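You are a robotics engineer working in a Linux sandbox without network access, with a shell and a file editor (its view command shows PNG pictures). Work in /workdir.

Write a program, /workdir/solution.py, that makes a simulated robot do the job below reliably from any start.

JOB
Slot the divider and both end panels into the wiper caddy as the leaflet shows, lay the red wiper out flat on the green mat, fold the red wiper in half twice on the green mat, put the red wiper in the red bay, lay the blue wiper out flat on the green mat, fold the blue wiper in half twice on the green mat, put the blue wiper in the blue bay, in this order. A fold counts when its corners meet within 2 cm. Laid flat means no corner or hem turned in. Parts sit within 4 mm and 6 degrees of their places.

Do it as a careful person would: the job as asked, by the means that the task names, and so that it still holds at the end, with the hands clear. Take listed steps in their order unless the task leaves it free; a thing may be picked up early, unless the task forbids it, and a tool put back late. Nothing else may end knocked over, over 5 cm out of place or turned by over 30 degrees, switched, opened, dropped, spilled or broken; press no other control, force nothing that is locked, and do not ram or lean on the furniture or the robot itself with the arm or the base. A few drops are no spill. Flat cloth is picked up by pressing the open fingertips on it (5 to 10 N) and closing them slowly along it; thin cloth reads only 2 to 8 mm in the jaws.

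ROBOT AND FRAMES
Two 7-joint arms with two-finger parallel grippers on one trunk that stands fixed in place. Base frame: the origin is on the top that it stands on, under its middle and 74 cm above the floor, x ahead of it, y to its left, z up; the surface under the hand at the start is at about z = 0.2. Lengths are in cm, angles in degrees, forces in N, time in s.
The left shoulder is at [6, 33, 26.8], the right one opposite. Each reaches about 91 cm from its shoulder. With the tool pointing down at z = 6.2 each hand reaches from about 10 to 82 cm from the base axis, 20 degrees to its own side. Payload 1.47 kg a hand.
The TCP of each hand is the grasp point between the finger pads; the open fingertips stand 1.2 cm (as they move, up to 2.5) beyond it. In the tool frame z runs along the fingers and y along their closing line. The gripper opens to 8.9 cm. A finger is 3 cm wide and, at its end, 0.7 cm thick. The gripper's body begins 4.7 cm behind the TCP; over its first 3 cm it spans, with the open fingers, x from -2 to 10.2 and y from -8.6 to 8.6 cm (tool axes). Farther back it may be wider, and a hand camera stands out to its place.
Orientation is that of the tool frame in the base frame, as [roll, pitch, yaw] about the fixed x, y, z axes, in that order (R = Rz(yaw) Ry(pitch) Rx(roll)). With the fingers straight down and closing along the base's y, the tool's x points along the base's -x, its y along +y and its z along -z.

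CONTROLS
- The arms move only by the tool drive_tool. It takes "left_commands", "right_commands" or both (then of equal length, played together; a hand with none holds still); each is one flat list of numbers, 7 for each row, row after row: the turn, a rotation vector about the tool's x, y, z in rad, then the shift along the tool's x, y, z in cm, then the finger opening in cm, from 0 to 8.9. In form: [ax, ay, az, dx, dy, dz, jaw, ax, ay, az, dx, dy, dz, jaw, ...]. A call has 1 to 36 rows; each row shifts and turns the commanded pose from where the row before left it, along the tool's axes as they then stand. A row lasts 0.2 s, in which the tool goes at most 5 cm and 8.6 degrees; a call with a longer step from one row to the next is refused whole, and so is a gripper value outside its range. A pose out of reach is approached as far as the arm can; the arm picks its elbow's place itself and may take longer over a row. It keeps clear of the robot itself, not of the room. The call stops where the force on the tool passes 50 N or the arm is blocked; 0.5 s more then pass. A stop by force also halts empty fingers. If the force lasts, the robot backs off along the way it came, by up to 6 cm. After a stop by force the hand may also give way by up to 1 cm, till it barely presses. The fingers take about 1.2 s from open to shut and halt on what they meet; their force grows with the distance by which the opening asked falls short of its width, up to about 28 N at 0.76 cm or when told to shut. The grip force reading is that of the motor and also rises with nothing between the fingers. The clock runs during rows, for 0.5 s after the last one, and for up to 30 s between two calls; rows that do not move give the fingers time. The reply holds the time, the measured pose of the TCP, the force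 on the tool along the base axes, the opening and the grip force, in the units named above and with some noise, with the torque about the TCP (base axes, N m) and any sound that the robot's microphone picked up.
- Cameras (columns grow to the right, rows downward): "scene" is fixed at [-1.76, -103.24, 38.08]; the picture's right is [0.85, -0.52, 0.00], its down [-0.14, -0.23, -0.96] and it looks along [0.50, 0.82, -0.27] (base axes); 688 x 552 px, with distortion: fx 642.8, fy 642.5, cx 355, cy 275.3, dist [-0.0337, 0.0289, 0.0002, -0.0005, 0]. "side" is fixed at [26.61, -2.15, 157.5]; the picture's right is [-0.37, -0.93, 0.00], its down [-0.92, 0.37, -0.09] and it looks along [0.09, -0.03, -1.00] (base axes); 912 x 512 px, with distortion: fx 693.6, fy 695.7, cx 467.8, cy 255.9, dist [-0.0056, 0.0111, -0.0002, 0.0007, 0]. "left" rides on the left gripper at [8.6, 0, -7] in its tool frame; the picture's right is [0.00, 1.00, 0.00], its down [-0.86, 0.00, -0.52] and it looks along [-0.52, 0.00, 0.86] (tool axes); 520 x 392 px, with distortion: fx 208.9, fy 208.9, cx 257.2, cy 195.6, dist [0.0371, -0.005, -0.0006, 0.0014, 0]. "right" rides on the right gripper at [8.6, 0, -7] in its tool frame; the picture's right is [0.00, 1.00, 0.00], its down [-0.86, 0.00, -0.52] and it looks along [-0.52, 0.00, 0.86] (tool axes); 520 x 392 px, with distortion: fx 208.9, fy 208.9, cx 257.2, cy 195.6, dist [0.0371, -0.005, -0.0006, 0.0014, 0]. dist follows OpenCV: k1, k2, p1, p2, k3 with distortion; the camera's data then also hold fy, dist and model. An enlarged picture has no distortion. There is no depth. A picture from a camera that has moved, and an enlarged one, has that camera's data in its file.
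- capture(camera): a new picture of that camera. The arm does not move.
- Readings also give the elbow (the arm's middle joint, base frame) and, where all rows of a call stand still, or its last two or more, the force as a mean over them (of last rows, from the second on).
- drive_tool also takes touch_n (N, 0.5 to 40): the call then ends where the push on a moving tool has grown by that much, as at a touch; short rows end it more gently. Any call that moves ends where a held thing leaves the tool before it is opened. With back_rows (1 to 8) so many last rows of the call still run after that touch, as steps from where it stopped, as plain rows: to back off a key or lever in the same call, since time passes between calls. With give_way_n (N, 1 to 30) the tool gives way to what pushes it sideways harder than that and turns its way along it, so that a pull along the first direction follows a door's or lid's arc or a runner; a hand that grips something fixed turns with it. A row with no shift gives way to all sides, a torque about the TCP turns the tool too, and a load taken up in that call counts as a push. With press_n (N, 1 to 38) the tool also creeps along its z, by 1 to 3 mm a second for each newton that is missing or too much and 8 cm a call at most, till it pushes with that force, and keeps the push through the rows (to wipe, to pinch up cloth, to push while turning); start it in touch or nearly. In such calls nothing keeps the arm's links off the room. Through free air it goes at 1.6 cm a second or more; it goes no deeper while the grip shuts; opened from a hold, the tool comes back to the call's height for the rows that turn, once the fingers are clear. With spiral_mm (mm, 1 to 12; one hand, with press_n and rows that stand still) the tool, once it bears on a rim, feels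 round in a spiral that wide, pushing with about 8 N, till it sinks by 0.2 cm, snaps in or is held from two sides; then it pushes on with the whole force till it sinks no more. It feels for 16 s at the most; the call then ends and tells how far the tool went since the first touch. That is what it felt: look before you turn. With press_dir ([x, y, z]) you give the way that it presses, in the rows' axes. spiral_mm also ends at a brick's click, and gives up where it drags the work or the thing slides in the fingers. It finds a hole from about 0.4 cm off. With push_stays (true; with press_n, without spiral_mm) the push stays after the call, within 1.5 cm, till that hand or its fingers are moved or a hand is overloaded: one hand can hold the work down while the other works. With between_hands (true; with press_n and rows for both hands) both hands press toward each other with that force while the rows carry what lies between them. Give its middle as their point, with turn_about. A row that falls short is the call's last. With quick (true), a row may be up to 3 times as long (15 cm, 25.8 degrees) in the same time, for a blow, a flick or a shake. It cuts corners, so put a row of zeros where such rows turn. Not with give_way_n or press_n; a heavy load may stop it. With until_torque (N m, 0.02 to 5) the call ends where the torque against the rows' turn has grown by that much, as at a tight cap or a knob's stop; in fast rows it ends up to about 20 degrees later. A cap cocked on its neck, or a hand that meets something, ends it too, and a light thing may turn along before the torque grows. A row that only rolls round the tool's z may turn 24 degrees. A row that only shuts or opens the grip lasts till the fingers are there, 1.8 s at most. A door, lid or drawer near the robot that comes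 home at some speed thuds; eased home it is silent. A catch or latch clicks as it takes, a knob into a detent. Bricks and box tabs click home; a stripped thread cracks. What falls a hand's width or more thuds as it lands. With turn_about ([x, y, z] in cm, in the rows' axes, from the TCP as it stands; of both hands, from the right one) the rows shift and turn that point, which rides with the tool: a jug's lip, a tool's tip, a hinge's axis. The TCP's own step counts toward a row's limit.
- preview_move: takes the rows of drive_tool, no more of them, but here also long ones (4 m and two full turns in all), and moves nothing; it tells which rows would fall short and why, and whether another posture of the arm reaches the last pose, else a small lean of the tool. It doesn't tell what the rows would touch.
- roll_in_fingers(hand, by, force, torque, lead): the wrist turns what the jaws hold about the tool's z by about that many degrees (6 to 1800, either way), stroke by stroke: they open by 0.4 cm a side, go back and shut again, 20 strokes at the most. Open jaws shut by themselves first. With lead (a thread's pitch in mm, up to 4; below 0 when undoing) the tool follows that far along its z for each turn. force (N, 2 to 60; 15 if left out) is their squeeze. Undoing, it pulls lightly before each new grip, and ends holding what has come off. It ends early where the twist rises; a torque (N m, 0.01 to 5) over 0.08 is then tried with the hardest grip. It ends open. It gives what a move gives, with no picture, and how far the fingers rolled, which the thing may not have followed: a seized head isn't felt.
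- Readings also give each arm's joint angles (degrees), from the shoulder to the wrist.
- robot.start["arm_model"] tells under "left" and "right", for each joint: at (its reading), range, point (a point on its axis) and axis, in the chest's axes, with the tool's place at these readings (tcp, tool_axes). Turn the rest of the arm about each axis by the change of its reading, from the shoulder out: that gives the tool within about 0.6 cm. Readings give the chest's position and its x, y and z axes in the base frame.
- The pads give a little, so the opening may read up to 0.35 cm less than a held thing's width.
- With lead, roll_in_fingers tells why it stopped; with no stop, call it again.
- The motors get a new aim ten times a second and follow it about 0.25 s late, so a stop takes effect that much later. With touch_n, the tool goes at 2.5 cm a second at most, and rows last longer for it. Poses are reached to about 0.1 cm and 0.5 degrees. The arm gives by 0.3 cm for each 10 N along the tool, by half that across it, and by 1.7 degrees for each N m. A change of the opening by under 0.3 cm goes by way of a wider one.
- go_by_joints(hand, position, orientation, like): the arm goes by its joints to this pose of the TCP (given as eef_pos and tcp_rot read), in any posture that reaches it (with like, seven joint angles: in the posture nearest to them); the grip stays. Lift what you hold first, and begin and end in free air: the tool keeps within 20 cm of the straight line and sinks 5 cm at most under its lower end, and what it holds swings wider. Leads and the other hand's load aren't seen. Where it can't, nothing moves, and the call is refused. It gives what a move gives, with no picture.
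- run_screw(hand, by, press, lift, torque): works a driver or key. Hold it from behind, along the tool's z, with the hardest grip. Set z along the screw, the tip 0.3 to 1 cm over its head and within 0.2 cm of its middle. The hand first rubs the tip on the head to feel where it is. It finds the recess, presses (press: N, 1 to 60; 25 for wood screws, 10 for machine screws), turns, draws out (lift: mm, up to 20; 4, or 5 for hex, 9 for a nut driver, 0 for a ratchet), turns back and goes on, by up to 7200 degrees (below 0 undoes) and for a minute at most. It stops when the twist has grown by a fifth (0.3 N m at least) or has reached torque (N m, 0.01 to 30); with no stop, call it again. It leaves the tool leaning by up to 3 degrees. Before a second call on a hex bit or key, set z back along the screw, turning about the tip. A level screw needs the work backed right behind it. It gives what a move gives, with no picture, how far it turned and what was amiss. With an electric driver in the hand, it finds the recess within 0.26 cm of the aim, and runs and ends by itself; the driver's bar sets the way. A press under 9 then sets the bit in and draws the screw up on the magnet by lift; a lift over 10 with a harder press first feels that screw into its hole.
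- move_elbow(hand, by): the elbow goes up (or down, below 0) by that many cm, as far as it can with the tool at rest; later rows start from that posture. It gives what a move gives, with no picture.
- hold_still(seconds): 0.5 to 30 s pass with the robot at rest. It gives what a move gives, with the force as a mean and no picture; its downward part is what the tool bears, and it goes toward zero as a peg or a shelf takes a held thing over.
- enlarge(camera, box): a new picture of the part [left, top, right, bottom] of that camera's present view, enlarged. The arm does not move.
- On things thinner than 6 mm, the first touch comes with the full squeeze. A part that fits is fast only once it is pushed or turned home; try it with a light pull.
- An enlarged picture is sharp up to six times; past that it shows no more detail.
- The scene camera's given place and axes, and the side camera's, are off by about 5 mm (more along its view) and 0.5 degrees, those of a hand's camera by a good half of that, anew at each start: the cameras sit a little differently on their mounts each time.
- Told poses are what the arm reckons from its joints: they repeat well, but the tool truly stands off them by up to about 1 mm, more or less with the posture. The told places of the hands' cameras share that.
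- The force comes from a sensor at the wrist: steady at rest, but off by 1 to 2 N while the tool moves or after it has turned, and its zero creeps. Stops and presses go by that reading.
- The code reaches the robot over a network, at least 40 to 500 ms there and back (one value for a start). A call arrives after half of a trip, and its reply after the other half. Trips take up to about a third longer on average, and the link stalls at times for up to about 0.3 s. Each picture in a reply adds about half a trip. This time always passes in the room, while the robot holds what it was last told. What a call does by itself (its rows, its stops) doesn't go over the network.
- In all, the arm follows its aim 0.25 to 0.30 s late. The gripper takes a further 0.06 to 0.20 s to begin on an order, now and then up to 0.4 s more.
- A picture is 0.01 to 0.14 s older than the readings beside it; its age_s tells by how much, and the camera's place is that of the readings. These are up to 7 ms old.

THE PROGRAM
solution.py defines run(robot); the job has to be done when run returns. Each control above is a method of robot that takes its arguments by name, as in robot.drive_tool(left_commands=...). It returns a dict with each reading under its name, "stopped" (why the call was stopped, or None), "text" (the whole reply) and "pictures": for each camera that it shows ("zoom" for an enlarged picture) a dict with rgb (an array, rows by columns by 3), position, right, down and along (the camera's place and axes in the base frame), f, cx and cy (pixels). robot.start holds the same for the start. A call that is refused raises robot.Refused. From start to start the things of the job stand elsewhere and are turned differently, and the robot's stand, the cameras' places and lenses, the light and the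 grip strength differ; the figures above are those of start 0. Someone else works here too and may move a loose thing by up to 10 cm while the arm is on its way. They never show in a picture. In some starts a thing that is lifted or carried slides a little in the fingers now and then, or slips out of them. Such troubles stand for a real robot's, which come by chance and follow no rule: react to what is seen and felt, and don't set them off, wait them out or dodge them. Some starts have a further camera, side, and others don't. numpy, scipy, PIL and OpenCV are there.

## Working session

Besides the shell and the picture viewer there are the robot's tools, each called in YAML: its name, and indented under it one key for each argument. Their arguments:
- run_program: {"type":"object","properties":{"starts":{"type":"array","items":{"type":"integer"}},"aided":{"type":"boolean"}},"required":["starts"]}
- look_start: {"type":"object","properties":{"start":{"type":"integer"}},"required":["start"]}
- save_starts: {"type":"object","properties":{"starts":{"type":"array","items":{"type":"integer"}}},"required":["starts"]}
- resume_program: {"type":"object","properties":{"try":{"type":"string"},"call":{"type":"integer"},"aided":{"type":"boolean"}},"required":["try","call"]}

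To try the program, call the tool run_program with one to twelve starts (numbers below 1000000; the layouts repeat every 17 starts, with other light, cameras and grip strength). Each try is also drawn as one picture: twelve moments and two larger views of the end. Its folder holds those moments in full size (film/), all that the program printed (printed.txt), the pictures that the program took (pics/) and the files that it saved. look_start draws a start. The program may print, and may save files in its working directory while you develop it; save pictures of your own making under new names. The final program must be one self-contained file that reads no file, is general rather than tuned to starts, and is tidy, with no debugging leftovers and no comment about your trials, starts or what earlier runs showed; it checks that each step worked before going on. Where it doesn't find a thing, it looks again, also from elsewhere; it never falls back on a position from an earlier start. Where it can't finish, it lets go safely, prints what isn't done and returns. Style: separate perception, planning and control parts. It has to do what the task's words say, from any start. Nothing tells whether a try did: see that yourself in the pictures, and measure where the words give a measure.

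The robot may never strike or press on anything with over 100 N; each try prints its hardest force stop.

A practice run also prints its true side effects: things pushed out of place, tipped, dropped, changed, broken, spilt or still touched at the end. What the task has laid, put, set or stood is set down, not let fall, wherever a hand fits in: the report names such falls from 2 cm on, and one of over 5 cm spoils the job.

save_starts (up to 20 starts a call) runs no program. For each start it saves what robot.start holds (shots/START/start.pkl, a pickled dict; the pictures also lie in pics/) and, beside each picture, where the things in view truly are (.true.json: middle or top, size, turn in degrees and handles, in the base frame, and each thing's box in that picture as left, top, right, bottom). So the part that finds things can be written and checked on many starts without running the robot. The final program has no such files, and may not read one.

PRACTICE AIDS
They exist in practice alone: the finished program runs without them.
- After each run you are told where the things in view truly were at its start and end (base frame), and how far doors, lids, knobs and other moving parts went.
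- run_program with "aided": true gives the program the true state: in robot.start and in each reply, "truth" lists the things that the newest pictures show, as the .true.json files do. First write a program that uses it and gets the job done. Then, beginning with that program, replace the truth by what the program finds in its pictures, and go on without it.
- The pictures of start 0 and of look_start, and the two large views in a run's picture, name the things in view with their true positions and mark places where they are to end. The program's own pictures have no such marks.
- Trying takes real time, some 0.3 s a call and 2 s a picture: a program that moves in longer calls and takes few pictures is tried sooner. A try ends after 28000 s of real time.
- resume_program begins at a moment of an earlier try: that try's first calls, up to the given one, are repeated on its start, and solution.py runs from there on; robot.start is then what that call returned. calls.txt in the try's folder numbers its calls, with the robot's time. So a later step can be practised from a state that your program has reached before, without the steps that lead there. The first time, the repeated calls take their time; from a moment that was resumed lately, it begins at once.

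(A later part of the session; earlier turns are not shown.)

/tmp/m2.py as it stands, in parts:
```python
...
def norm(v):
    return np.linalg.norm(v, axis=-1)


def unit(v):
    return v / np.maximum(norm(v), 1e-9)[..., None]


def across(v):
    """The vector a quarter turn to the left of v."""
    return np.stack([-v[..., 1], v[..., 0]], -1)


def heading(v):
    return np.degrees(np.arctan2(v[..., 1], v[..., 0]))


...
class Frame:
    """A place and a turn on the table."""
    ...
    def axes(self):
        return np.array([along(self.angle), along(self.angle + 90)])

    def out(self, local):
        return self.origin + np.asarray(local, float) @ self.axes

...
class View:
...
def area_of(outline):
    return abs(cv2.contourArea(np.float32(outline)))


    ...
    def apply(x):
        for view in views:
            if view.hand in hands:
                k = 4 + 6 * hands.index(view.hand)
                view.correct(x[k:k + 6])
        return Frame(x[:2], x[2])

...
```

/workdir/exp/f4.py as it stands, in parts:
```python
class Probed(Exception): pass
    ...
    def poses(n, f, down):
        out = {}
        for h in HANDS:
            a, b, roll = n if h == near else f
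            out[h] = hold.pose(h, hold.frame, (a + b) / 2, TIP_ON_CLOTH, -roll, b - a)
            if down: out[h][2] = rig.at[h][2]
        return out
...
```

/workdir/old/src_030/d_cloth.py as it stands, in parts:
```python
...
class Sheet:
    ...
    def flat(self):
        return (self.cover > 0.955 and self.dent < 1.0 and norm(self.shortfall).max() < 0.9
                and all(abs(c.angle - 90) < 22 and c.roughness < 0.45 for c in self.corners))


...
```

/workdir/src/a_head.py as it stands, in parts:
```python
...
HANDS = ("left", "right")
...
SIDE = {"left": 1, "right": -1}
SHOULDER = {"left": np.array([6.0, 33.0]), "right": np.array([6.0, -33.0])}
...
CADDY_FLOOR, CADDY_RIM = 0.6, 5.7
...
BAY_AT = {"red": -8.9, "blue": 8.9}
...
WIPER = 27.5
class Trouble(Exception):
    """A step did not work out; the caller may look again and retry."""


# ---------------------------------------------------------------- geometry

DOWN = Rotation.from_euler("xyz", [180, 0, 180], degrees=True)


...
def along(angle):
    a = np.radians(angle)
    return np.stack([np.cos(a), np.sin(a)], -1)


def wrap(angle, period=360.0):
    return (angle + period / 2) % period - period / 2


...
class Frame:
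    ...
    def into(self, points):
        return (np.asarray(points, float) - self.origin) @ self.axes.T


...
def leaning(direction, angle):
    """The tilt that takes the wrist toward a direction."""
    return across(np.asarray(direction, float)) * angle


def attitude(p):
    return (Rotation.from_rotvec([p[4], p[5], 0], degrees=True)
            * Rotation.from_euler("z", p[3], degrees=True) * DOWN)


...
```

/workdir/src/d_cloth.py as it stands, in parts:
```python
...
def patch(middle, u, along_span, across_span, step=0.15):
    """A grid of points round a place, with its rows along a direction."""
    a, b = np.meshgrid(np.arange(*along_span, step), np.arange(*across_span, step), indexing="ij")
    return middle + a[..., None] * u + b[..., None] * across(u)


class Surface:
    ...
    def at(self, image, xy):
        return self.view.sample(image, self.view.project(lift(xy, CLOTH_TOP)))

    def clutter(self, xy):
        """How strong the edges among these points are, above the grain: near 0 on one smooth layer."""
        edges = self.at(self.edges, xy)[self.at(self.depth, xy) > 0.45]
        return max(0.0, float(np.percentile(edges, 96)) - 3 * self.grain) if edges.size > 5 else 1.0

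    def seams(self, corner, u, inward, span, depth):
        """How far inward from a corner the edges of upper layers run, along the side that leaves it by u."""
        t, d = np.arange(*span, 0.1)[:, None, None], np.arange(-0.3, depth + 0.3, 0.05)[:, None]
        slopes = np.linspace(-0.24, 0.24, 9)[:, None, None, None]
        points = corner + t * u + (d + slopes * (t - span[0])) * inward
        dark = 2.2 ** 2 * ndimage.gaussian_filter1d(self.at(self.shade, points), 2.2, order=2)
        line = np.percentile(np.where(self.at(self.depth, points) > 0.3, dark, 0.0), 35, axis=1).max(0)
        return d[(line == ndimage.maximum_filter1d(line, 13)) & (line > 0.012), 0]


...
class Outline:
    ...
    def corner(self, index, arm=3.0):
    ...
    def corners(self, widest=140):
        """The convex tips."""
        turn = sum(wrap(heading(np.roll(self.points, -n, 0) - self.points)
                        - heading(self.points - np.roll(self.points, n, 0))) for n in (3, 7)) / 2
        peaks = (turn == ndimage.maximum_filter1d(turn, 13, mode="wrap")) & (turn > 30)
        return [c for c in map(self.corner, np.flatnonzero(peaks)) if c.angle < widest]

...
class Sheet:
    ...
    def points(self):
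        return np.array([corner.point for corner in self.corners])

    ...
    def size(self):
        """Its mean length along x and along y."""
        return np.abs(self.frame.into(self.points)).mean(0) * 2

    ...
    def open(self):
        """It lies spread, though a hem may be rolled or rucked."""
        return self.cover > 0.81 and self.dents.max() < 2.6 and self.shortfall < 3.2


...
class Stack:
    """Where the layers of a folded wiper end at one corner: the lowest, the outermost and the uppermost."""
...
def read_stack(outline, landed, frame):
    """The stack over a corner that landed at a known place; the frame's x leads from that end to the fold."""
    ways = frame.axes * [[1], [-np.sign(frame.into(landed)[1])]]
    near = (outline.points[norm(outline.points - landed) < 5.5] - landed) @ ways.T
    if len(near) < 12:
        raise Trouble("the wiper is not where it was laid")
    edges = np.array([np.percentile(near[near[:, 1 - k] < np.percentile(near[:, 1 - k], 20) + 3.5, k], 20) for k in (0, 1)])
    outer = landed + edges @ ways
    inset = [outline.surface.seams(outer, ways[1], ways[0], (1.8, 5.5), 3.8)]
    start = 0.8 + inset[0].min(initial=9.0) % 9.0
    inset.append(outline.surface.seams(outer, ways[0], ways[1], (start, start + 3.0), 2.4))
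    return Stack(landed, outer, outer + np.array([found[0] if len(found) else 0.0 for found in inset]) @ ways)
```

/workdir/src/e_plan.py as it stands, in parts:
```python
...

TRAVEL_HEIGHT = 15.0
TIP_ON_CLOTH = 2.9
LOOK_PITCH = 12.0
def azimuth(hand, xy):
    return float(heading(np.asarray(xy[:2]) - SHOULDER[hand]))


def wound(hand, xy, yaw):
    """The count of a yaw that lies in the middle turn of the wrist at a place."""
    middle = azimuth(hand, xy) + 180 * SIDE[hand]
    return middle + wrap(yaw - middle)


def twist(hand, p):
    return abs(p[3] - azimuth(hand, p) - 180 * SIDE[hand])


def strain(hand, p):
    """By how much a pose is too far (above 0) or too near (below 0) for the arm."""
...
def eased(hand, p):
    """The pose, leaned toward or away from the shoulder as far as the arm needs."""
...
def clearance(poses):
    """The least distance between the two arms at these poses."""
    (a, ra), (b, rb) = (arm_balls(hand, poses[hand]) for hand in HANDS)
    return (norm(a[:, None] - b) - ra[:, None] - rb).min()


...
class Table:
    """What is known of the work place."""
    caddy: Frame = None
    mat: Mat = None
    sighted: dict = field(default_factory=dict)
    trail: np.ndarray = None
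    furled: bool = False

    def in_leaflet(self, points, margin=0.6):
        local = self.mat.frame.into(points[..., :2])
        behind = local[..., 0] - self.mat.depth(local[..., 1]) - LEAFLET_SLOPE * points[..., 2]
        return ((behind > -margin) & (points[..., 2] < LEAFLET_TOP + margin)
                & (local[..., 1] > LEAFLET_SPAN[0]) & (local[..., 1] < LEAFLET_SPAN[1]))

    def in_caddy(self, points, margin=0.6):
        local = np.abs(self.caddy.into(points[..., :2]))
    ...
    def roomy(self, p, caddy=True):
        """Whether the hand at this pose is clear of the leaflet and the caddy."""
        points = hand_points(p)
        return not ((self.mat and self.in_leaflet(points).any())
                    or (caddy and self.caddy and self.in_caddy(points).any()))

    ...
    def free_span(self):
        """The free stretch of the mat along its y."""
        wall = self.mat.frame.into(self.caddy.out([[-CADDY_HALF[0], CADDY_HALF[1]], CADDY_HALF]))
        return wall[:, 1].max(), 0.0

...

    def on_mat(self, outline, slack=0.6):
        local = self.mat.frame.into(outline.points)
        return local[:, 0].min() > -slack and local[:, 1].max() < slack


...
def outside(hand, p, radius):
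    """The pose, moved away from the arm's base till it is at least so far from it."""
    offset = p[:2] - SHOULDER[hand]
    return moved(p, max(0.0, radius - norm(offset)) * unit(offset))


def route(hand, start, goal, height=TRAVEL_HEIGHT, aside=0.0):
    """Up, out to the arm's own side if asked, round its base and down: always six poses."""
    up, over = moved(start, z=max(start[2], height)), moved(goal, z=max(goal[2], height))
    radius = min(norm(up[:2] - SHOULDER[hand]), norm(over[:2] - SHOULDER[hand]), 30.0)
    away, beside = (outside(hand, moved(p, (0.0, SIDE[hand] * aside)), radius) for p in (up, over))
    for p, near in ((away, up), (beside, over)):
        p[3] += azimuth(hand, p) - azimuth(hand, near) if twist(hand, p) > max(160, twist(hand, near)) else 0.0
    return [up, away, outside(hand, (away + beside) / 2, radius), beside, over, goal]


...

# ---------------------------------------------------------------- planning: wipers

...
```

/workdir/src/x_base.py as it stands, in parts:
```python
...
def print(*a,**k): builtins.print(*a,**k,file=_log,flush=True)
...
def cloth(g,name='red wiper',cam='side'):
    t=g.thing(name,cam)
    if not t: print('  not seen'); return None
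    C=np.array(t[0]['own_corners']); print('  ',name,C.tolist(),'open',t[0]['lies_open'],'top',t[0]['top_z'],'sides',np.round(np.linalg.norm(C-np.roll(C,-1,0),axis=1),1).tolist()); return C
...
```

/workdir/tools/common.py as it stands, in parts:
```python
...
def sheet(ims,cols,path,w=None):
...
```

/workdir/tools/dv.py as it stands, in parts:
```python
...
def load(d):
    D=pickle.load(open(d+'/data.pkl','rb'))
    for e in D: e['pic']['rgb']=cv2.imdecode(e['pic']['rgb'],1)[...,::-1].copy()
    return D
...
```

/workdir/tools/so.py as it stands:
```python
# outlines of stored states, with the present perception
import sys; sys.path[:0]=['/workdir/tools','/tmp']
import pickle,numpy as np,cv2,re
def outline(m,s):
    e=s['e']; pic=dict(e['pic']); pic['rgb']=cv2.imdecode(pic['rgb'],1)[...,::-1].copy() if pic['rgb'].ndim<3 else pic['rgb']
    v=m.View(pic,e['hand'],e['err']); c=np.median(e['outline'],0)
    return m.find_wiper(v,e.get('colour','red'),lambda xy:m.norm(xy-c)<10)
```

```bash
cd /workdir && python - <<'E'
import re
p='src/d_cloth.py'; s=open(p).read()
a=s.index('    inset = [outline.surface.seams(outer, ways[1]')
s=s[:a]+'''    short = outline.surface.seam(outer, ways[1], ways[0], (1.8, 5.5), 3.8)
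    narrow = outline.surface.seam(outer, ways[0], ways[1], (short + 0.8, short + 3.8), 2.4)
    return Stack(landed, outer, outer + np.array([short, narrow]) @ ways)
'''
s=s.replace('''    def seams(self, corner, u, inward, span, depth):
        """How far inward from a corner the edges of upper layers run, along the side that leaves it by u."""''','''    def seam(self, corner, u, inward, span, depth):
        """How far inward from a corner the edge of an upper layer runs along the side that leaves it by u, or 0."""''')
s=s.replace('''        return d[(line == ndimage.maximum_filter1d(line, 13)) & (line > 0.012), 0]''','''        return float(d[(line == ndimage.maximum_filter1d(line, 13)) & (line > 0.012), 0].max(initial=0.0))''')
open(p,'w').write(s)
E
cat src/[a-d]_*.py > /tmp/m2.py
cat > /tmp/t1.py <<'E'
import sys; sys.path[:0]=['/workdir/tools','/tmp']
import pickle,numpy as np,m,m2
from so import outline
np.set_printoptions(precision=1,suppress=True,linewidth=200)
S=pickle.load(open('/tmp/S.pkl','rb'))
for s in S:
    if s['act'] and s['act'][0] in('F','same') and s['C'] is not None:
        o=outline(m2,s)
        if o is None: continue
        C=s['C']; D=m2.norm(C[:,None]-C); d=np.sort(D[np.triu_indices(4,1)])
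        if d[1]<4 and d[2]>22:
            pairs=[(i,j) for i in range(4) for j in range(i) if D[i,j]<4]
            low=[C[min(p,key=lambda k:C[k,2])] for p in pairs]; up=[C[max(p,key=lambda k:C[k,2])] for p in pairs]
            u=m2.unit(low[1][:2]-low[0][:2]); mid=(low[0][:2]+low[1][:2])/2; n=m2.across(u); n*=np.sign((o.middle-mid)@n)
            F=m2.Frame(mid,float(m2.heading(n))); out=[]
            for l,t in zip(low,up):
                k=m2.read_stack(o,l[:2],F); out.append(f"true {(t[:2]-l[:2])@F.axes.T} z{l[2]:.1f},{t[2]:.1f} est {(k.upper-k.lowest)@F.axes.T} outer {(k.outer-k.lowest)@F.axes.T}")
            print(s['run'][1:3],s['run'].split('start')[1],s['n'],' | '.join(out))
E
python /tmp/t1.py | cut -c1-170
```

```text
29 0 29 true [ 0.5 -0.2] z0.4,0.5 est [0.3 0.2] outer [-0.1  0.2] | true [ 0.6 -0.6] z0.3,0.4 est [ 0.3 -0.5] outer [-0.2 -0.5]
29 0 49 true [ 0.1 -0.2] z0.3,1.0 est [-0.1  0.2] outer [-0.1  0.2] | true [0.6 0. ] z0.3,0.5 est [0.5 0. ] outer [0. 0.]
29 2 40 true [0.6 0.4] z0.5,0.6 est [0.5 0.4] outer [0.2 0.4] | true [ 0.8 -0.2] z0.3,0.8 est [ 0.7 -0.4] outer [ 0.1 -0.4]
29 3 38 true [3.3 0.7] z0.3,0.8 est [-0.2  0.1] outer [-0.2  0.1] | true [-0.5  1.9] z0.3,0.7 est [-0.4  0.1] outer [-0.4  0.1]
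29 3 51 true [ 1.2 -0.8] z0.3,0.7 est [0.8 0.2] outer [-0.2  0.2] | true [-0.8  0.5] z0.3,1.0 est [1.3 0.3] outer [-0.6  0.3]
29 9 56 true [ 0.5 -0.4] z0.5,0.6 est [ 0.3 -0. ] outer [0.1 0.1] | true [ 0.5 -0.7] z0.3,0.4 est [ 0.2 -0.7] outer [ 0.2 -0.7]
29 14 47 true [ 1.7 -0.1] z0.5,1.0 est [1.7 0.4] outer [-0.   0.4] | true [1.3 0.1] z0.3,0.6 est [1.2 0.2] outer [-0.1  0.2]
29 16 36 true [ 1.1 -0.8] z0.3,0.7 est [-0.2  0.2] outer [-0.2  0.2] | true [ 0.4 -0.5] z0.3,0.7 est [ 0.3 -0.5] outer [-0.1 -0.5]
29 16 75 true [-0.2 -1.6] z0.3,0.4 est [-0.2 -1.1] outer [-0.2  0.1] | true [ 1.5 -0.4] z0.4,1.2 est [ 3.7 -0.7] outer [-0.  -0.7]
29 16 80 true [ 0.1 -2.5] z0.3,1.4 est [-0.3 -2. ] outer [-0.3 -0.6] | true [ 1.9 -0.6] z0.4,0.6 est [ 3.7 -0.3] outer [-0.  -0.3]
```

```bash
cd /workdir && mkdir -p old/src_031a && cp src/*.py old/src_031a/ && python - <<'E'
p='src/d_cloth.py'; s=open(p).read()
s=s.replace('''        return float(d[(line == ndimage.maximum_filter1d(line, 13)) & (line > 0.012), 0].max(initial=0.0))''','''        return float(next(iter(d[(line == ndimage.maximum_filter1d(line, 13)) & (line > 0.012), 0]), 0.0))''')
open(p,'w').write(s)

p='src/e_plan.py'; s=open(p).read()
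s=s.replace('''TRAVEL_HEIGHT = 15.0
''','''TRAVEL_HEIGHT, PERCH_HEIGHT = 15.0, 34.0
MOST_TWIST = 163.0
''')
s=s.replace('''def twist(hand, p):
    return abs(p[3] - azimuth(hand, p) - 180 * SIDE[hand])
''','''def winding(hand, p):
    """The angle of the wrist's last joint at a pose, with the arm in its natural posture."""
    return SIDE[hand] * (p[3] - azimuth(hand, p)) - 180


def twist(hand, p):
    return abs(winding(hand, p))


def natural_posture(hand, p):
    return [-SIDE[hand] * azimuth(hand, p), -30.0, 0.0, 140.0, 0.0, 70.0, winding(hand, p)]
''')
s=s.replace('''    sighted: dict = field(default_factory=dict)
    trail: np.ndarray = None
    furled: bool = False
''','''    sighted: dict = field(default_factory=dict)
''')
s=s.replace('''    def on_mat(self, outline, slack=0.6):
        local = self.mat.frame.into(outline.points)
        return local[:, 0].min() > -slack and local[:, 1].max() < slack
''','''    def on_mat(self, outline):
        """The share of an outline's area that lies on the mat."""
        local = self.mat.frame.into(outline.points)
        return area_of(np.clip(local, [0.0, -np.inf], [np.inf, 0.0])) / area_of(local)

    def bay(self, colour, turn=0.0):
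        return Frame(self.caddy.out([BAY_AT[colour], 0.0]), self.caddy.angle + turn)

    def suits(self, hand, poses):
        """Whether the hand has room at all of the poses, and its wrist the turn."""
        return all(self.roomy(p) and twist(hand, p) < MOST_TWIST for p in poses)
''')
s=s.replace('''def route(hand, start''','''def perches(poses):
    """Poses in free air near the present ones, far enough apart for the arms to change their posture."""
    places = {hand: SHOULDER[hand] + np.clip(norm(p[:2] - SHOULDER[hand]), 28, 44) * along(azimuth(hand, p))
              for hand, p in poses.items()}
    lack = max(0.0, 36.0 - (places["left"][1] - places["right"][1])) / 2
    high = {hand: outside(hand, pose(places[hand] + [0.0, SIDE[hand] * lack], PERCH_HEIGHT, 0.0, p[6]), 28.0)
            for hand, p in poses.items()}
    return {hand: wound_like(hand, high[hand], p) for hand, p in poses.items()}


def wound_like(hand, p, other):
    """The pose, turned so that the wrist is wound as at another one."""
    return pose(p, p[2], other[3] + azimuth(hand, p) - azimuth(hand, other), p[6], p[4:6])


def route(hand, start''')
s=s[:s.index('# ---------------------------------------------------------------- planning: wipers')]
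s+='''# ---------------------------------------------------------------- planning: holding and stroking cloth

TIP = 2.5
PINCH_INSET = 1.8
HEM_PINCH, TIP_PINCH = (4.2, 3.0), (4.4, 3.3)
STROKE_JAW, STROKE_INSET = 0.4, 2.9


def fingertips_at(hand, xy, z, yaw, jaw, tilt=(0.0, 0.0)):
    """A pose, leaned as far as the arm needs, with the fingertips where an upright hand would have them."""
    p = eased(hand, pose(xy, z, yaw, jaw, tilt))
    p[:3] -= TIP * (attitude(p).apply([0, 0, 1.0]) + [0, 0, 1])
    p[2] += np.sin(np.radians(norm(p[4:6])))
    return p


@dataclass
class Pinch:
    """Where the jaws shut on a wiper, which way its edge lies from there, and how far off that is."""
    place: np.ndarray
    outward: np.ndarray
    width: float
    depth: float
    splay: float = 0.0


def hem_pinch(point, u, inward, size, inset=PINCH_INSET, splay=0.0):
    return Pinch(point + inset * u + size[1] * inward, -inward, *size, splay)


def tip_pinch(tip):
    return Pinch(tip.point + TIP_PINCH[1] * tip.inward, -tip.inward, *TIP_PINCH)


def on_one_layer(pinch, tip, surface, deeper):
    """The pinch, moved in from a square tip till no edge runs under the fingers, so that it takes one layer only."""
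    if abs(tip.angle - 90) > 16 or tip.roughness > 0.3:
        return pinch
    reach = pinch.width / 2 + 0.5

    def cost(shift):
        under = patch(pinch.place + shift * tip.inward, pinch.outward, (-reach, reach), (-1.4, 1.4))
        return max(surface.clutter(under), 0.06) + shift / 40

    return replace(pinch, place=pinch.place + min(np.arange(deeper, 6.1, 0.75), key=cost) * tip.inward)


def pair_pinches(first, second, is_hem, surface, deeper):
    """Pinches at two tips: across the hem between them at a square corner, else across the tip."""
    u, pinches = unit(second.point - first.point), []
    for tip, arm, side in ((first, first.forward, 1), (second, second.backward, -1)):
        square = is_hem and tip.angle > 68 and arm @ u * side > 0.87
        pinch = hem_pinch(tip.point, arm, side * across(arm), HEM_PINCH) if square else tip_pinch(tip)
        pinches.append(on_one_layer(pinch, tip, surface, deeper))
    return pinches


@dataclass
class Hold:
    """Both hands on one edge of a wiper. Its frame has y along that edge."""
    frame: Frame
    pinches: dict
    yaws: dict
    spread: float = 0.0

    def offset(self, hand):
        y = self.frame.into(self.pinches[hand].place)[1]
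        return y + np.sign(y) * self.spread

    def turn(self, frame):
        return wrap(frame.angle - self.frame.angle)

    def pose(self, hand, frame, x, z, lean=0.0, jaw=0.0):
        y = self.offset(hand)
        tilt = leaning(along(frame.angle + 90), np.sign(y) * self.pinches[hand].splay) + leaning(along(frame.angle), lean)
        return fingertips_at(hand, frame.out([x, y]), z, self.yaws[hand] + self.turn(frame), jaw, tilt)

    def paths(self, frame, way):
        """The hands' paths that take the held edge through (x, z) or (x, z, lean) in a frame."""
        return {hand: [self.pose(hand, frame, *stage) for stage in way] for hand in HANDS}

    def grips(self):
        return {hand: self.pose(hand, self.frame, 0.0, TIP_ON_CLOTH, jaw=pinch.width) for hand, pinch in self.pinches.items()}

    def upright(self):
        """Whether the arms reach the grips with no more lean than is meant."""
        return all(abs(norm(p[4:6]) - self.pinches[hand].splay) < 0.6 for hand, p in self.grips().items())

    def lifting(self, frame, x, lean=0.0):
        """From the pinch to hanging free over a place."""
        between = Frame((self.frame.origin + frame.origin) / 2, self.frame.angle + self.turn(frame) / 2)
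        stages = (self.frame, 0.0, 7.0), (between, 0.0, 18.0), (frame, 0.0, 30.0), (frame, x, 30.0, lean)
        return {hand: [self.pose(hand, *stage) for stage in stages] for hand in HANDS}

    def outward(self, frame):
        return {hand: along(heading(pinch.outward) + self.turn(frame)) for hand, pinch in self.pinches.items()}

    def gap(self):
        return abs(self.offset("left") - self.offset("right"))


def holds(frame, pinches):
    """The holds with these pinches, those with the cameras outboard first."""
    options = []
    for hand, pinch in pinches.items():
        outboard = frame.angle - 90 * np.sign(frame.into(pinch.place)[1])
        yaws = [wound(hand, frame.origin, heading(pinch.outward) + flip) for flip in (90, -90)]
        options.append(sorted(yaws, key=lambda yaw: max(100, abs(wrap(yaw - outboard))) + twist(hand, pose(frame.origin, 0, yaw, 0)) / 9))
    return [Hold(frame, pinches, dict(zip(pinches, yaws))) for yaws in itertools.product(*options)]


def stroking_ways(table, strokes, at):
    """Each hand's poses at the start and the end of one or two strokes (start, shift), easiest first."""
    def choices(hand, start, shift):
        for turn in range(0, 360, 45):
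            yaw = wound(hand, start, table.mat.frame.angle + turn)
            path = [fingertips_at(hand, xy, TIP_ON_CLOTH, yaw, STROKE_JAW) for xy in (start, start + shift)]
            if table.suits(hand, path) and all(strain(hand, p) == 0 and norm(p[4:6]) < 16 for p in path):
                cost = abs(yaw - at[hand][3]) / 60 + max(0, twist(hand, path[0]) - 110) / 15 + sum(norm(p[4:6]) for p in path) / 5
                yield cost + norm(start - SHOULDER[hand]) / 10, hand, path

    options = []
    for hands in itertools.permutations(HANDS, len(strokes)):
        for chosen in itertools.product(*(choices(hand, *stroke) for hand, stroke in zip(hands, strokes))):
            paths = {hand: path for _, hand, path in chosen}
            gap = min(clearance({hand: paths[hand][k] for hand in HANDS}) for k in (0, 1)) if len(paths) > 1 else 6.0
            if gap > 3.0:
                options.append((sum(cost for cost, _, _ in chosen) - min(gap, 6.0), paths))
    return [paths for _, paths in sorted(options, key=lambda option: option[0])[:4]]


# ---------------------------------------------------------------- planning: laying a wiper flat

@dataclass
class Progress:
    """What has been tried on a wiper that is to lie flat."""
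    trail: np.ndarray = None
    hung_from: str = None
    slides: int = 0
    hem_lays: int = 0
    setbacks: int = 0

    def laid(self, trail, hung_from):
        self.trail, self.hung_from, self.slides, self.setbacks = trail, hung_from, 0, 0
        self.hem_lays = self.hem_lays + 1 if hung_from == "hem" else 0


def lies_flat(table, outline, sheet, slides):
    """Whether a wiper lies flat and on the mat; what slides do not take out any more is a mere ripple."""
    return (sheet.fault < (1.0 if slides < 2 else 1.35) and table.on_mat(outline) > (0.97 if slides < 3 else 0.93)
            and abs(sheet.frame.angle - table.mat.frame.angle) < 20)


def slides_for(table, sheet, past):
    """Slides (leading side, shift) that roll out the worst hem of an open wiper or centre a flat one, best first."""
    spot, room = table.spot()
    if not sheet.open or abs(sheet.frame.angle - spot.angle) > 20:
        return []
    outward = along(sheet.frame.angle + np.array([270.0, 0.0, 90.0, 180.0]))
    (x, y), (wall, edge) = spot.into(sheet.points).T, np.array(table.free_span()) - table.mat.frame.into(spot.origin)[1]
    free = y.min() - wall - 6.0, room - 0.4 - x.max(), edge + 1.0 - y.max(), x.min() + room + 4.0
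    home = np.array([0.3 - x.mean(), min(0.0, edge - 1.0 - y.max()) + max(0.0, wall + 7.0 - y.min())]) @ spot.axes
    if sheet.fault < (1.0 if past.slides < 2 else 1.35):
        wanted = [(int((outward @ home).argmax()), (outward @ home).max())]
    else:
        suspect = sheet.rucks + sheet.dents / 40 - (0 if past.trail is None else 0.012 * outward @ past.trail)
        worst = int(suspect.argmax())
        lack = WIPER - min(norm(sheet.points[k] - sheet.points[k - 1]) for k in (worst, worst - 2))
        wanted = [((worst + 2) % 4, np.clip(2 * lack + 1.5, 3.0, 7.0)), (worst, 3.5)]
    slides = []
    for (side, amount), part in itertools.product(wanted, (1.0, 0.7)):
        length, sideways = part * min(amount, free[side]), across(outward[side])
        if length > min(1.6, 0.6 * amount) and length > 0.5:
            slides.append((side, length * outward[side] + np.clip(home @ sideways, -length / 4, length / 4) * sideways))
    return slides


def slide_strokes(sheet, side, shift):
    """Strokes that draw a wiper along by the corners of one side, parting a little to keep that side straight."""
    first, second = sheet.corners[side], sheet.corners[(side + 1) % 4]
    apart = 0.12 * norm(shift) * unit(second.point - first.point)
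    return [(corner.point + STROKE_INSET * corner.inward, shift + way) for corner, way in ((first, -apart), (second, apart))]


def abreast(pinches, angle):
    """The holds that come side by side when turned to an angle, each with the way that their edge then faces."""
    found = []
    for direction, (right, left) in ((1, pinches), (-1, pinches[::-1])):
        turn = float(wrap(heading(left.place - right.place) - 90 - angle))
        if abs(turn) < 105 and norm(left.place - right.place) > 9:
            frame = Frame((left.place + right.place) / 2, angle + turn)
            found += [(hold, direction) for hold in holds(frame, {"left": left, "right": right}) if hold.upright()]
    return sorted(found, key=lambda option: abs(option[0].frame.angle - angle) - 15 * option[1])


def laying_ways(room, direction, is_hem):
    """Ways (x, z, lean) to lower a hanging wiper and draw it along the mat, longest drag first."""
    length = WIPER - HEM_PINCH[1]
    if direction > 0:
        end = room - 2.5 if is_hem else 8.0
        styles = [(room - 4 - length - drag, end, lean, -16.0 * is_hem) for drag, lean in ((4, 8), (4, 22), (1, 22), (-2, 30))]
    else:
        land = 1.2 - room
        styles = [(land, land + length + drag, 0.0, 0.0) for drag in (4.5, 2.5, 0.5, -2.5)]
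    return [[(direction * x, z, lean) for x, z, lean in
             ((land, 30.0, first), (land, 26.5, first), (land + 4, 24.0, first), (end - 2.5, 9.0, last),
              (end, 6.0, last), (end, 3.4, last))] for land, end, first, last in styles]


def spreading_ways(table, pinches, is_hem):
    """Holds with two pinches, each with its way to lay the wiper and that way's frame, easiest first."""
    spot, room = table.spot(WIPER if is_hem else 1.4 * WIPER)
    for style, (hold, direction) in itertools.product(range(4), abreast(pinches, spot.angle)):
        yield hold, laying_ways(room, direction if is_hem else 1, is_hem)[style], spot


def kite_way(table, hand, grip, outward, direction):
    """One hand's path that hangs a wiper from a corner and lays it out along the mat."""
    spot, _ = table.spot()
    low, _ = table.free_span()
    wall = low - table.mat.frame.into(spot.origin)[1]
    tail, head = (wall + 3.0, wall + 39.0) if direction > 0 else (wall + 46.5, wall + 9.5)
    turn = wrap(spot.angle + 90 * direction - heading(outward))
    yaw = wound(hand, spot.origin, grip[3] + turn)
    raised = grip[:2] + [min(0.0, 0.6 * (spot.origin[0] - grip[0])), 0.0]
    way = [(grip[:2], grip[2] + 8.0, grip[3]), (raised, 30.0, grip[3]), ([spot.origin[0], raised[1]], 44.0, (grip[3] + yaw) / 2),
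           (spot.out([0, tail - direction]), 44.0, yaw), (spot.out([0, tail]), 37.0, yaw),
           (spot.out([0, tail + 8 * direction]), 31.0, yaw), (spot.out([0, head - 2 * direction]), 8.0, yaw),
           (spot.out([0, head]), 6.0, yaw), (spot.out([0, head - 2 * direction]), 3.4, yaw)]
    return [eased(hand, pose(xy, z, a, 0.0)) for xy, z, a in way]


def kite_ways(table, pinch, at):
    """One hand, its grip, its path and the way that it draws the wiper out, easiest first."""
    options = []
    for hand, flip, direction in itertools.product(HANDS, (90, -90), (1, -1)):
        yaw = wound(hand, pinch.place, heading(pinch.outward) + flip)
        grip = fingertips_at(hand, pinch.place, TIP_ON_CLOTH, yaw, pinch.width)
        way = kite_way(table, hand, grip, pinch.outward, direction)
        if strain(hand, grip) == 0 and norm(grip[4:6]) < 13 and table.suits(hand, [grip, *way]):
            cost = (abs(way[-1][3] - yaw) + abs(yaw - at[hand][3]) / 2 + 3 * norm(way[3][4:6])
                    + 10 * norm(way[-1][4:6]) + 30 * norm(grip[4:6]) + 2 * norm(pinch.place - SHOULDER[hand]))
            options.append((cost, hand, grip, way, direction * along(table.mat.frame.angle + 90)))
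    return [option[1:] for option in sorted(options, key=lambda option: option[0])]


# ---------------------------------------------------------------- planning: folding and stowing

FOLD_OUT = ((0.0, 26.5), (4.0, 24.5), (14.5, 21.2), (24.7, 12.3), (16.7, 12.0))
END_PINCH, END_INSET = (4.0, 2.8), 2.1
END_SPLAYS = ((12.0, 12.0), (16.0, 9.0), (8.0, 17.0), (15.0, 15.0), (4.0, 21.0))
BAY_WAY = ((-13.0, 23.0), (-12.0, 16.0), (-4.0, 12.0), (2.0, 9.0), (4.6, 6.5), (4.0, 4.9))

# A sweep gathers an edge against the inner finger: (outer finger, inner finger, roll), measured in from that edge.
HEMS_SWEEP = ((-0.6, 4.8, 3.2), (2.4, 4.8, 5.0), (4.8, 4.8, 6.0))
CREASE_SWEEP = ((0.8, 4.8, 0.0), (2.8, 4.8, 0.0), (4.8, 4.8, 0.0))
STOW_SWEEP = ((-1.2, 4.0, 2.5), (4.0, 4.0, 5.0))


@dataclass
class Doubling:
    """How the held end comes back over the lying one: the cloth in the fingers, the way (x, z) of the hands
    relative to where the ends meet, the opening that irons the pinch flat, and a last pull on the upper layer."""
    held: float
    way: tuple
    opening: float
    pull: float


FIRST_FOLD = Doubling(4.8, ((5.5, 10.0), (2.2, 7.0), (0.4, 5.2), (1.2, 3.4)), 4.0, 1.2)
SECOND_FOLD = Doubling(4.5, ((5.0, 9.5), (2.2, 6.6), (0.6, 4.4), (0.0, 3.4)), 5.7, 0.0)


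def edge_frame(first, second):
    """The frame of the edge between two corners that follow each other, with x into the cloth."""
    return Frame((first.point + second.point) / 2, float(heading(second.point - first.point)) + 90)


def hem_holds(first, second):
    """Holds on the hem between two corners that follow each other."""
    edge, u = edge_frame(first, second), unit(second.point - first.point)
    pinches = [hem_pinch(corner.point, way, across(u), HEM_PINCH) for corner, way in ((first, u), (second, -u))]
    pinches.sort(key=lambda pinch: -pinch.place[1])
    return holds(Frame(edge.out([HEM_PINCH[1], 0.0]), edge.angle), dict(zip(HANDS, pinches)))[:3]


def first_folds(table, sheet):
    """Holds on the near hem, or else the far one, each with the frame in which the other hem is to land."""
    spot, room = table.spot()
    near, far = hem_holds(sheet.corners[3], sheet.corners[0]), hem_holds(sheet.corners[1], sheet.corners[2])
    ways = [(near, shift - room, 0) for shift in (1.5, -0.5, 3.5, -2.5)] + [(far, room - shift, 180) for shift in (3.5, 1.2)]
    return [(hold, Frame(spot.out([x, 0.0]), spot.angle + turn)) for found, x, turn in ways for hold in found if hold.upright()]


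def end_holds(first, second, creaseward):
    """Holds on a short end of a wiper folded once, the pinch at the hems first. The hands are close, so they lean apart."""
    edge = edge_frame(first, second)
    hems, crease = sorted((first.point, second.point), key=lambda point: point @ creaseward)
    u, inward, found = unit(crease - hems), along(edge.angle), []
    for splays, order in itertools.product(END_SPLAYS, (HANDS, HANDS[::-1])):
        pinches = [hem_pinch(point, way, inward, END_PINCH, END_INSET, splay) for point, way, splay in zip((hems, crease), (u, -u), splays)]
        found += holds(Frame(edge.out([END_PINCH[1], 0.0]), edge.angle), dict(zip(order, pinches)))[:1]
    return found


def second_folds(table, corners, creaseward):
    """Holds on either end of a wiper folded once, each with the frame in which the other end is to land."""
    mat, (low, high) = table.mat.frame, table.free_span()
    x, middle = mat.into(np.mean([corner.point for corner in corners], 0))[0], mat.into([35.0, 0.0])[1]
    options = []
    for side, first, second in ((1, corners[2], corners[3]), (-1, corners[0], corners[1])):
        y = np.clip(middle + 12 * side, *((low + 28.0, high + 2.0) if side > 0 else (low + 1.0, high - 24.0)))
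        options += [(hold, Frame(mat.out([x, y]), mat.angle - 90 * side))
                    for hold in end_holds(first, second, creaseward) if hold.upright()]
    return sorted(options, key=lambda option: sum(pinch.splay ** 2 for pinch in option[0].pinches.values()))


def end_sweeps(hold):
    """The hands' paths that gather both layers of the held end."""
    return {hand: [hold.pose(hand, hold.frame, (outer + inner) / 2 - pinch.depth, TIP_ON_CLOTH, -roll, inner - outer)
                   for outer, inner, roll in sweep]
            for (hand, pinch), sweep in zip(hold.pinches.items(), (HEMS_SWEEP, CREASE_SWEEP))}


def stowing_ways(table, colour, crease):
    """One hand, its sweep at the middle of a folded wiper's crease, its way into the bay and that way's direction."""
    outward, options = -along(crease.angle), []
    for hand, flip, side in itertools.product(HANDS, (90, -90), (90, -90)):
        yaw, bay = wound(hand, crease.origin, heading(outward) + flip), table.bay(colour, side)
        turned = wound(hand, bay.origin, bay.angle + flip)
        sweep = [fingertips_at(hand, crease.out([(outer + inner) / 2, 0.0]), TIP_ON_CLOTH, yaw, inner - outer, leaning(outward, roll))
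                 for outer, inner, roll in STOW_SWEEP]
        way = [fingertips_at(hand, crease.out([STOW_SWEEP[-1][0] - s, 0.0]), z, yaw, 0.0) for s, z in ((0.5, 6.0), (1.0, 23.0))]
        way += [fingertips_at(hand, bay.out([s, 0.0]), z, turned, 0.0) for s, z in BAY_WAY]
        if table.suits(hand, sweep) and all(twist(hand, p) < MOST_TWIST and table.roomy(p, caddy=False) for p in way):
            cost = abs(turned - yaw) + 10 * norm(way[-1][4:6]) + 10 * norm(sweep[0][4:6]) + twist(hand, way[-1]) / 4
            options.append((cost + norm(bay.origin - SHOULDER[hand]), hand, sweep, way, along(bay.angle)))
    return [option[1:] for option in sorted(options, key=lambda option: option[0])]


def unstowing_ways(table, colour):
    """One hand, its grip on a wiper in its bay and its way back to the mat; the camera stays over the divider."""
    bay, (spot, _) = table.bay(colour), table.spot()
    place = bay.out([-np.sign(BAY_AT[colour]), 0.0])
    for hand in sorted(HANDS, key=lambda hand: norm(place - SHOULDER[hand])):
        yaw = wound(hand, place, bay.angle + 180 * (BAY_AT[colour] < 0))
        grip = fingertips_at(hand, place, TIP_ON_CLOTH + CADDY_FLOOR, yaw, TIP_PINCH[0])
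        way = [eased(hand, wound_like(hand, pose(xy, z, 0.0, 0.0), grip)) for xy, z in
               ((place, 12.0), (place, 36.0), (spot.out([0.0, -6.0]), 36.0), (spot.out([0.0, -6.0]), 14.0), (spot.origin, 4.0))]
        yield hand, grip, way
'''
open(p,'w').write(s)

p='src/a_head.py'; s=open(p).read()
s=s.replace('''retry."""

''','''retry."""


class Slipped(Trouble):
    """Something has left the fingers."""

''',1)
open(p,'w').write(s)
E
grep -n "Slipped" -B3 -A4 src/a_head.py; grep -h "left the tool" runs/029_*/log.txt | cut -c8-150 | sort | uniq -c | sort -rn | head -5; grep -h "go_by_joints" -A3 exp/*.py | head -30
```

```text
38-    """A step did not work out; the caller may look again and retry."""
39-
40-
41:class Slipped(Trouble):
42-    """Something has left the fingers."""
43-
44-
45-# ---------------------------------------------------------------- geometry
      8       ! stopped in row 3 (left hand): the held thing left the tool; the commanded pose is now the measured one
      2   TROUBLE in slot_panel stopped in row 8 (right hand): the held thing left the tool; the commanded pose is now the measured one
      2   TROUBLE in insert stopped in row 8 (right hand): the held thing left the tool; the commanded pose is now the measured one
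      2       ! stopped in row 8 (right hand): the held thing left the tool; the commanded pose is now the measured one
      1   TROUBLE in tauten stopped in row 4 (left hand): the held thing left the tool; the commanded pose is now the measured one
        try: rig.reply = R.go_by_joints(hand=h, position=[float(v) for v in p[:3]], orientation=[float(v) for v in attitude(p).as_euler('xyz', degrees=True)], like=[float(v) for v in like])
        except R.Refused as e: log('refused', e); return
        rig.at[h] = p.copy(); show('JOINTS')
    rig.travel({'right': resting('right')}); show('start')
```

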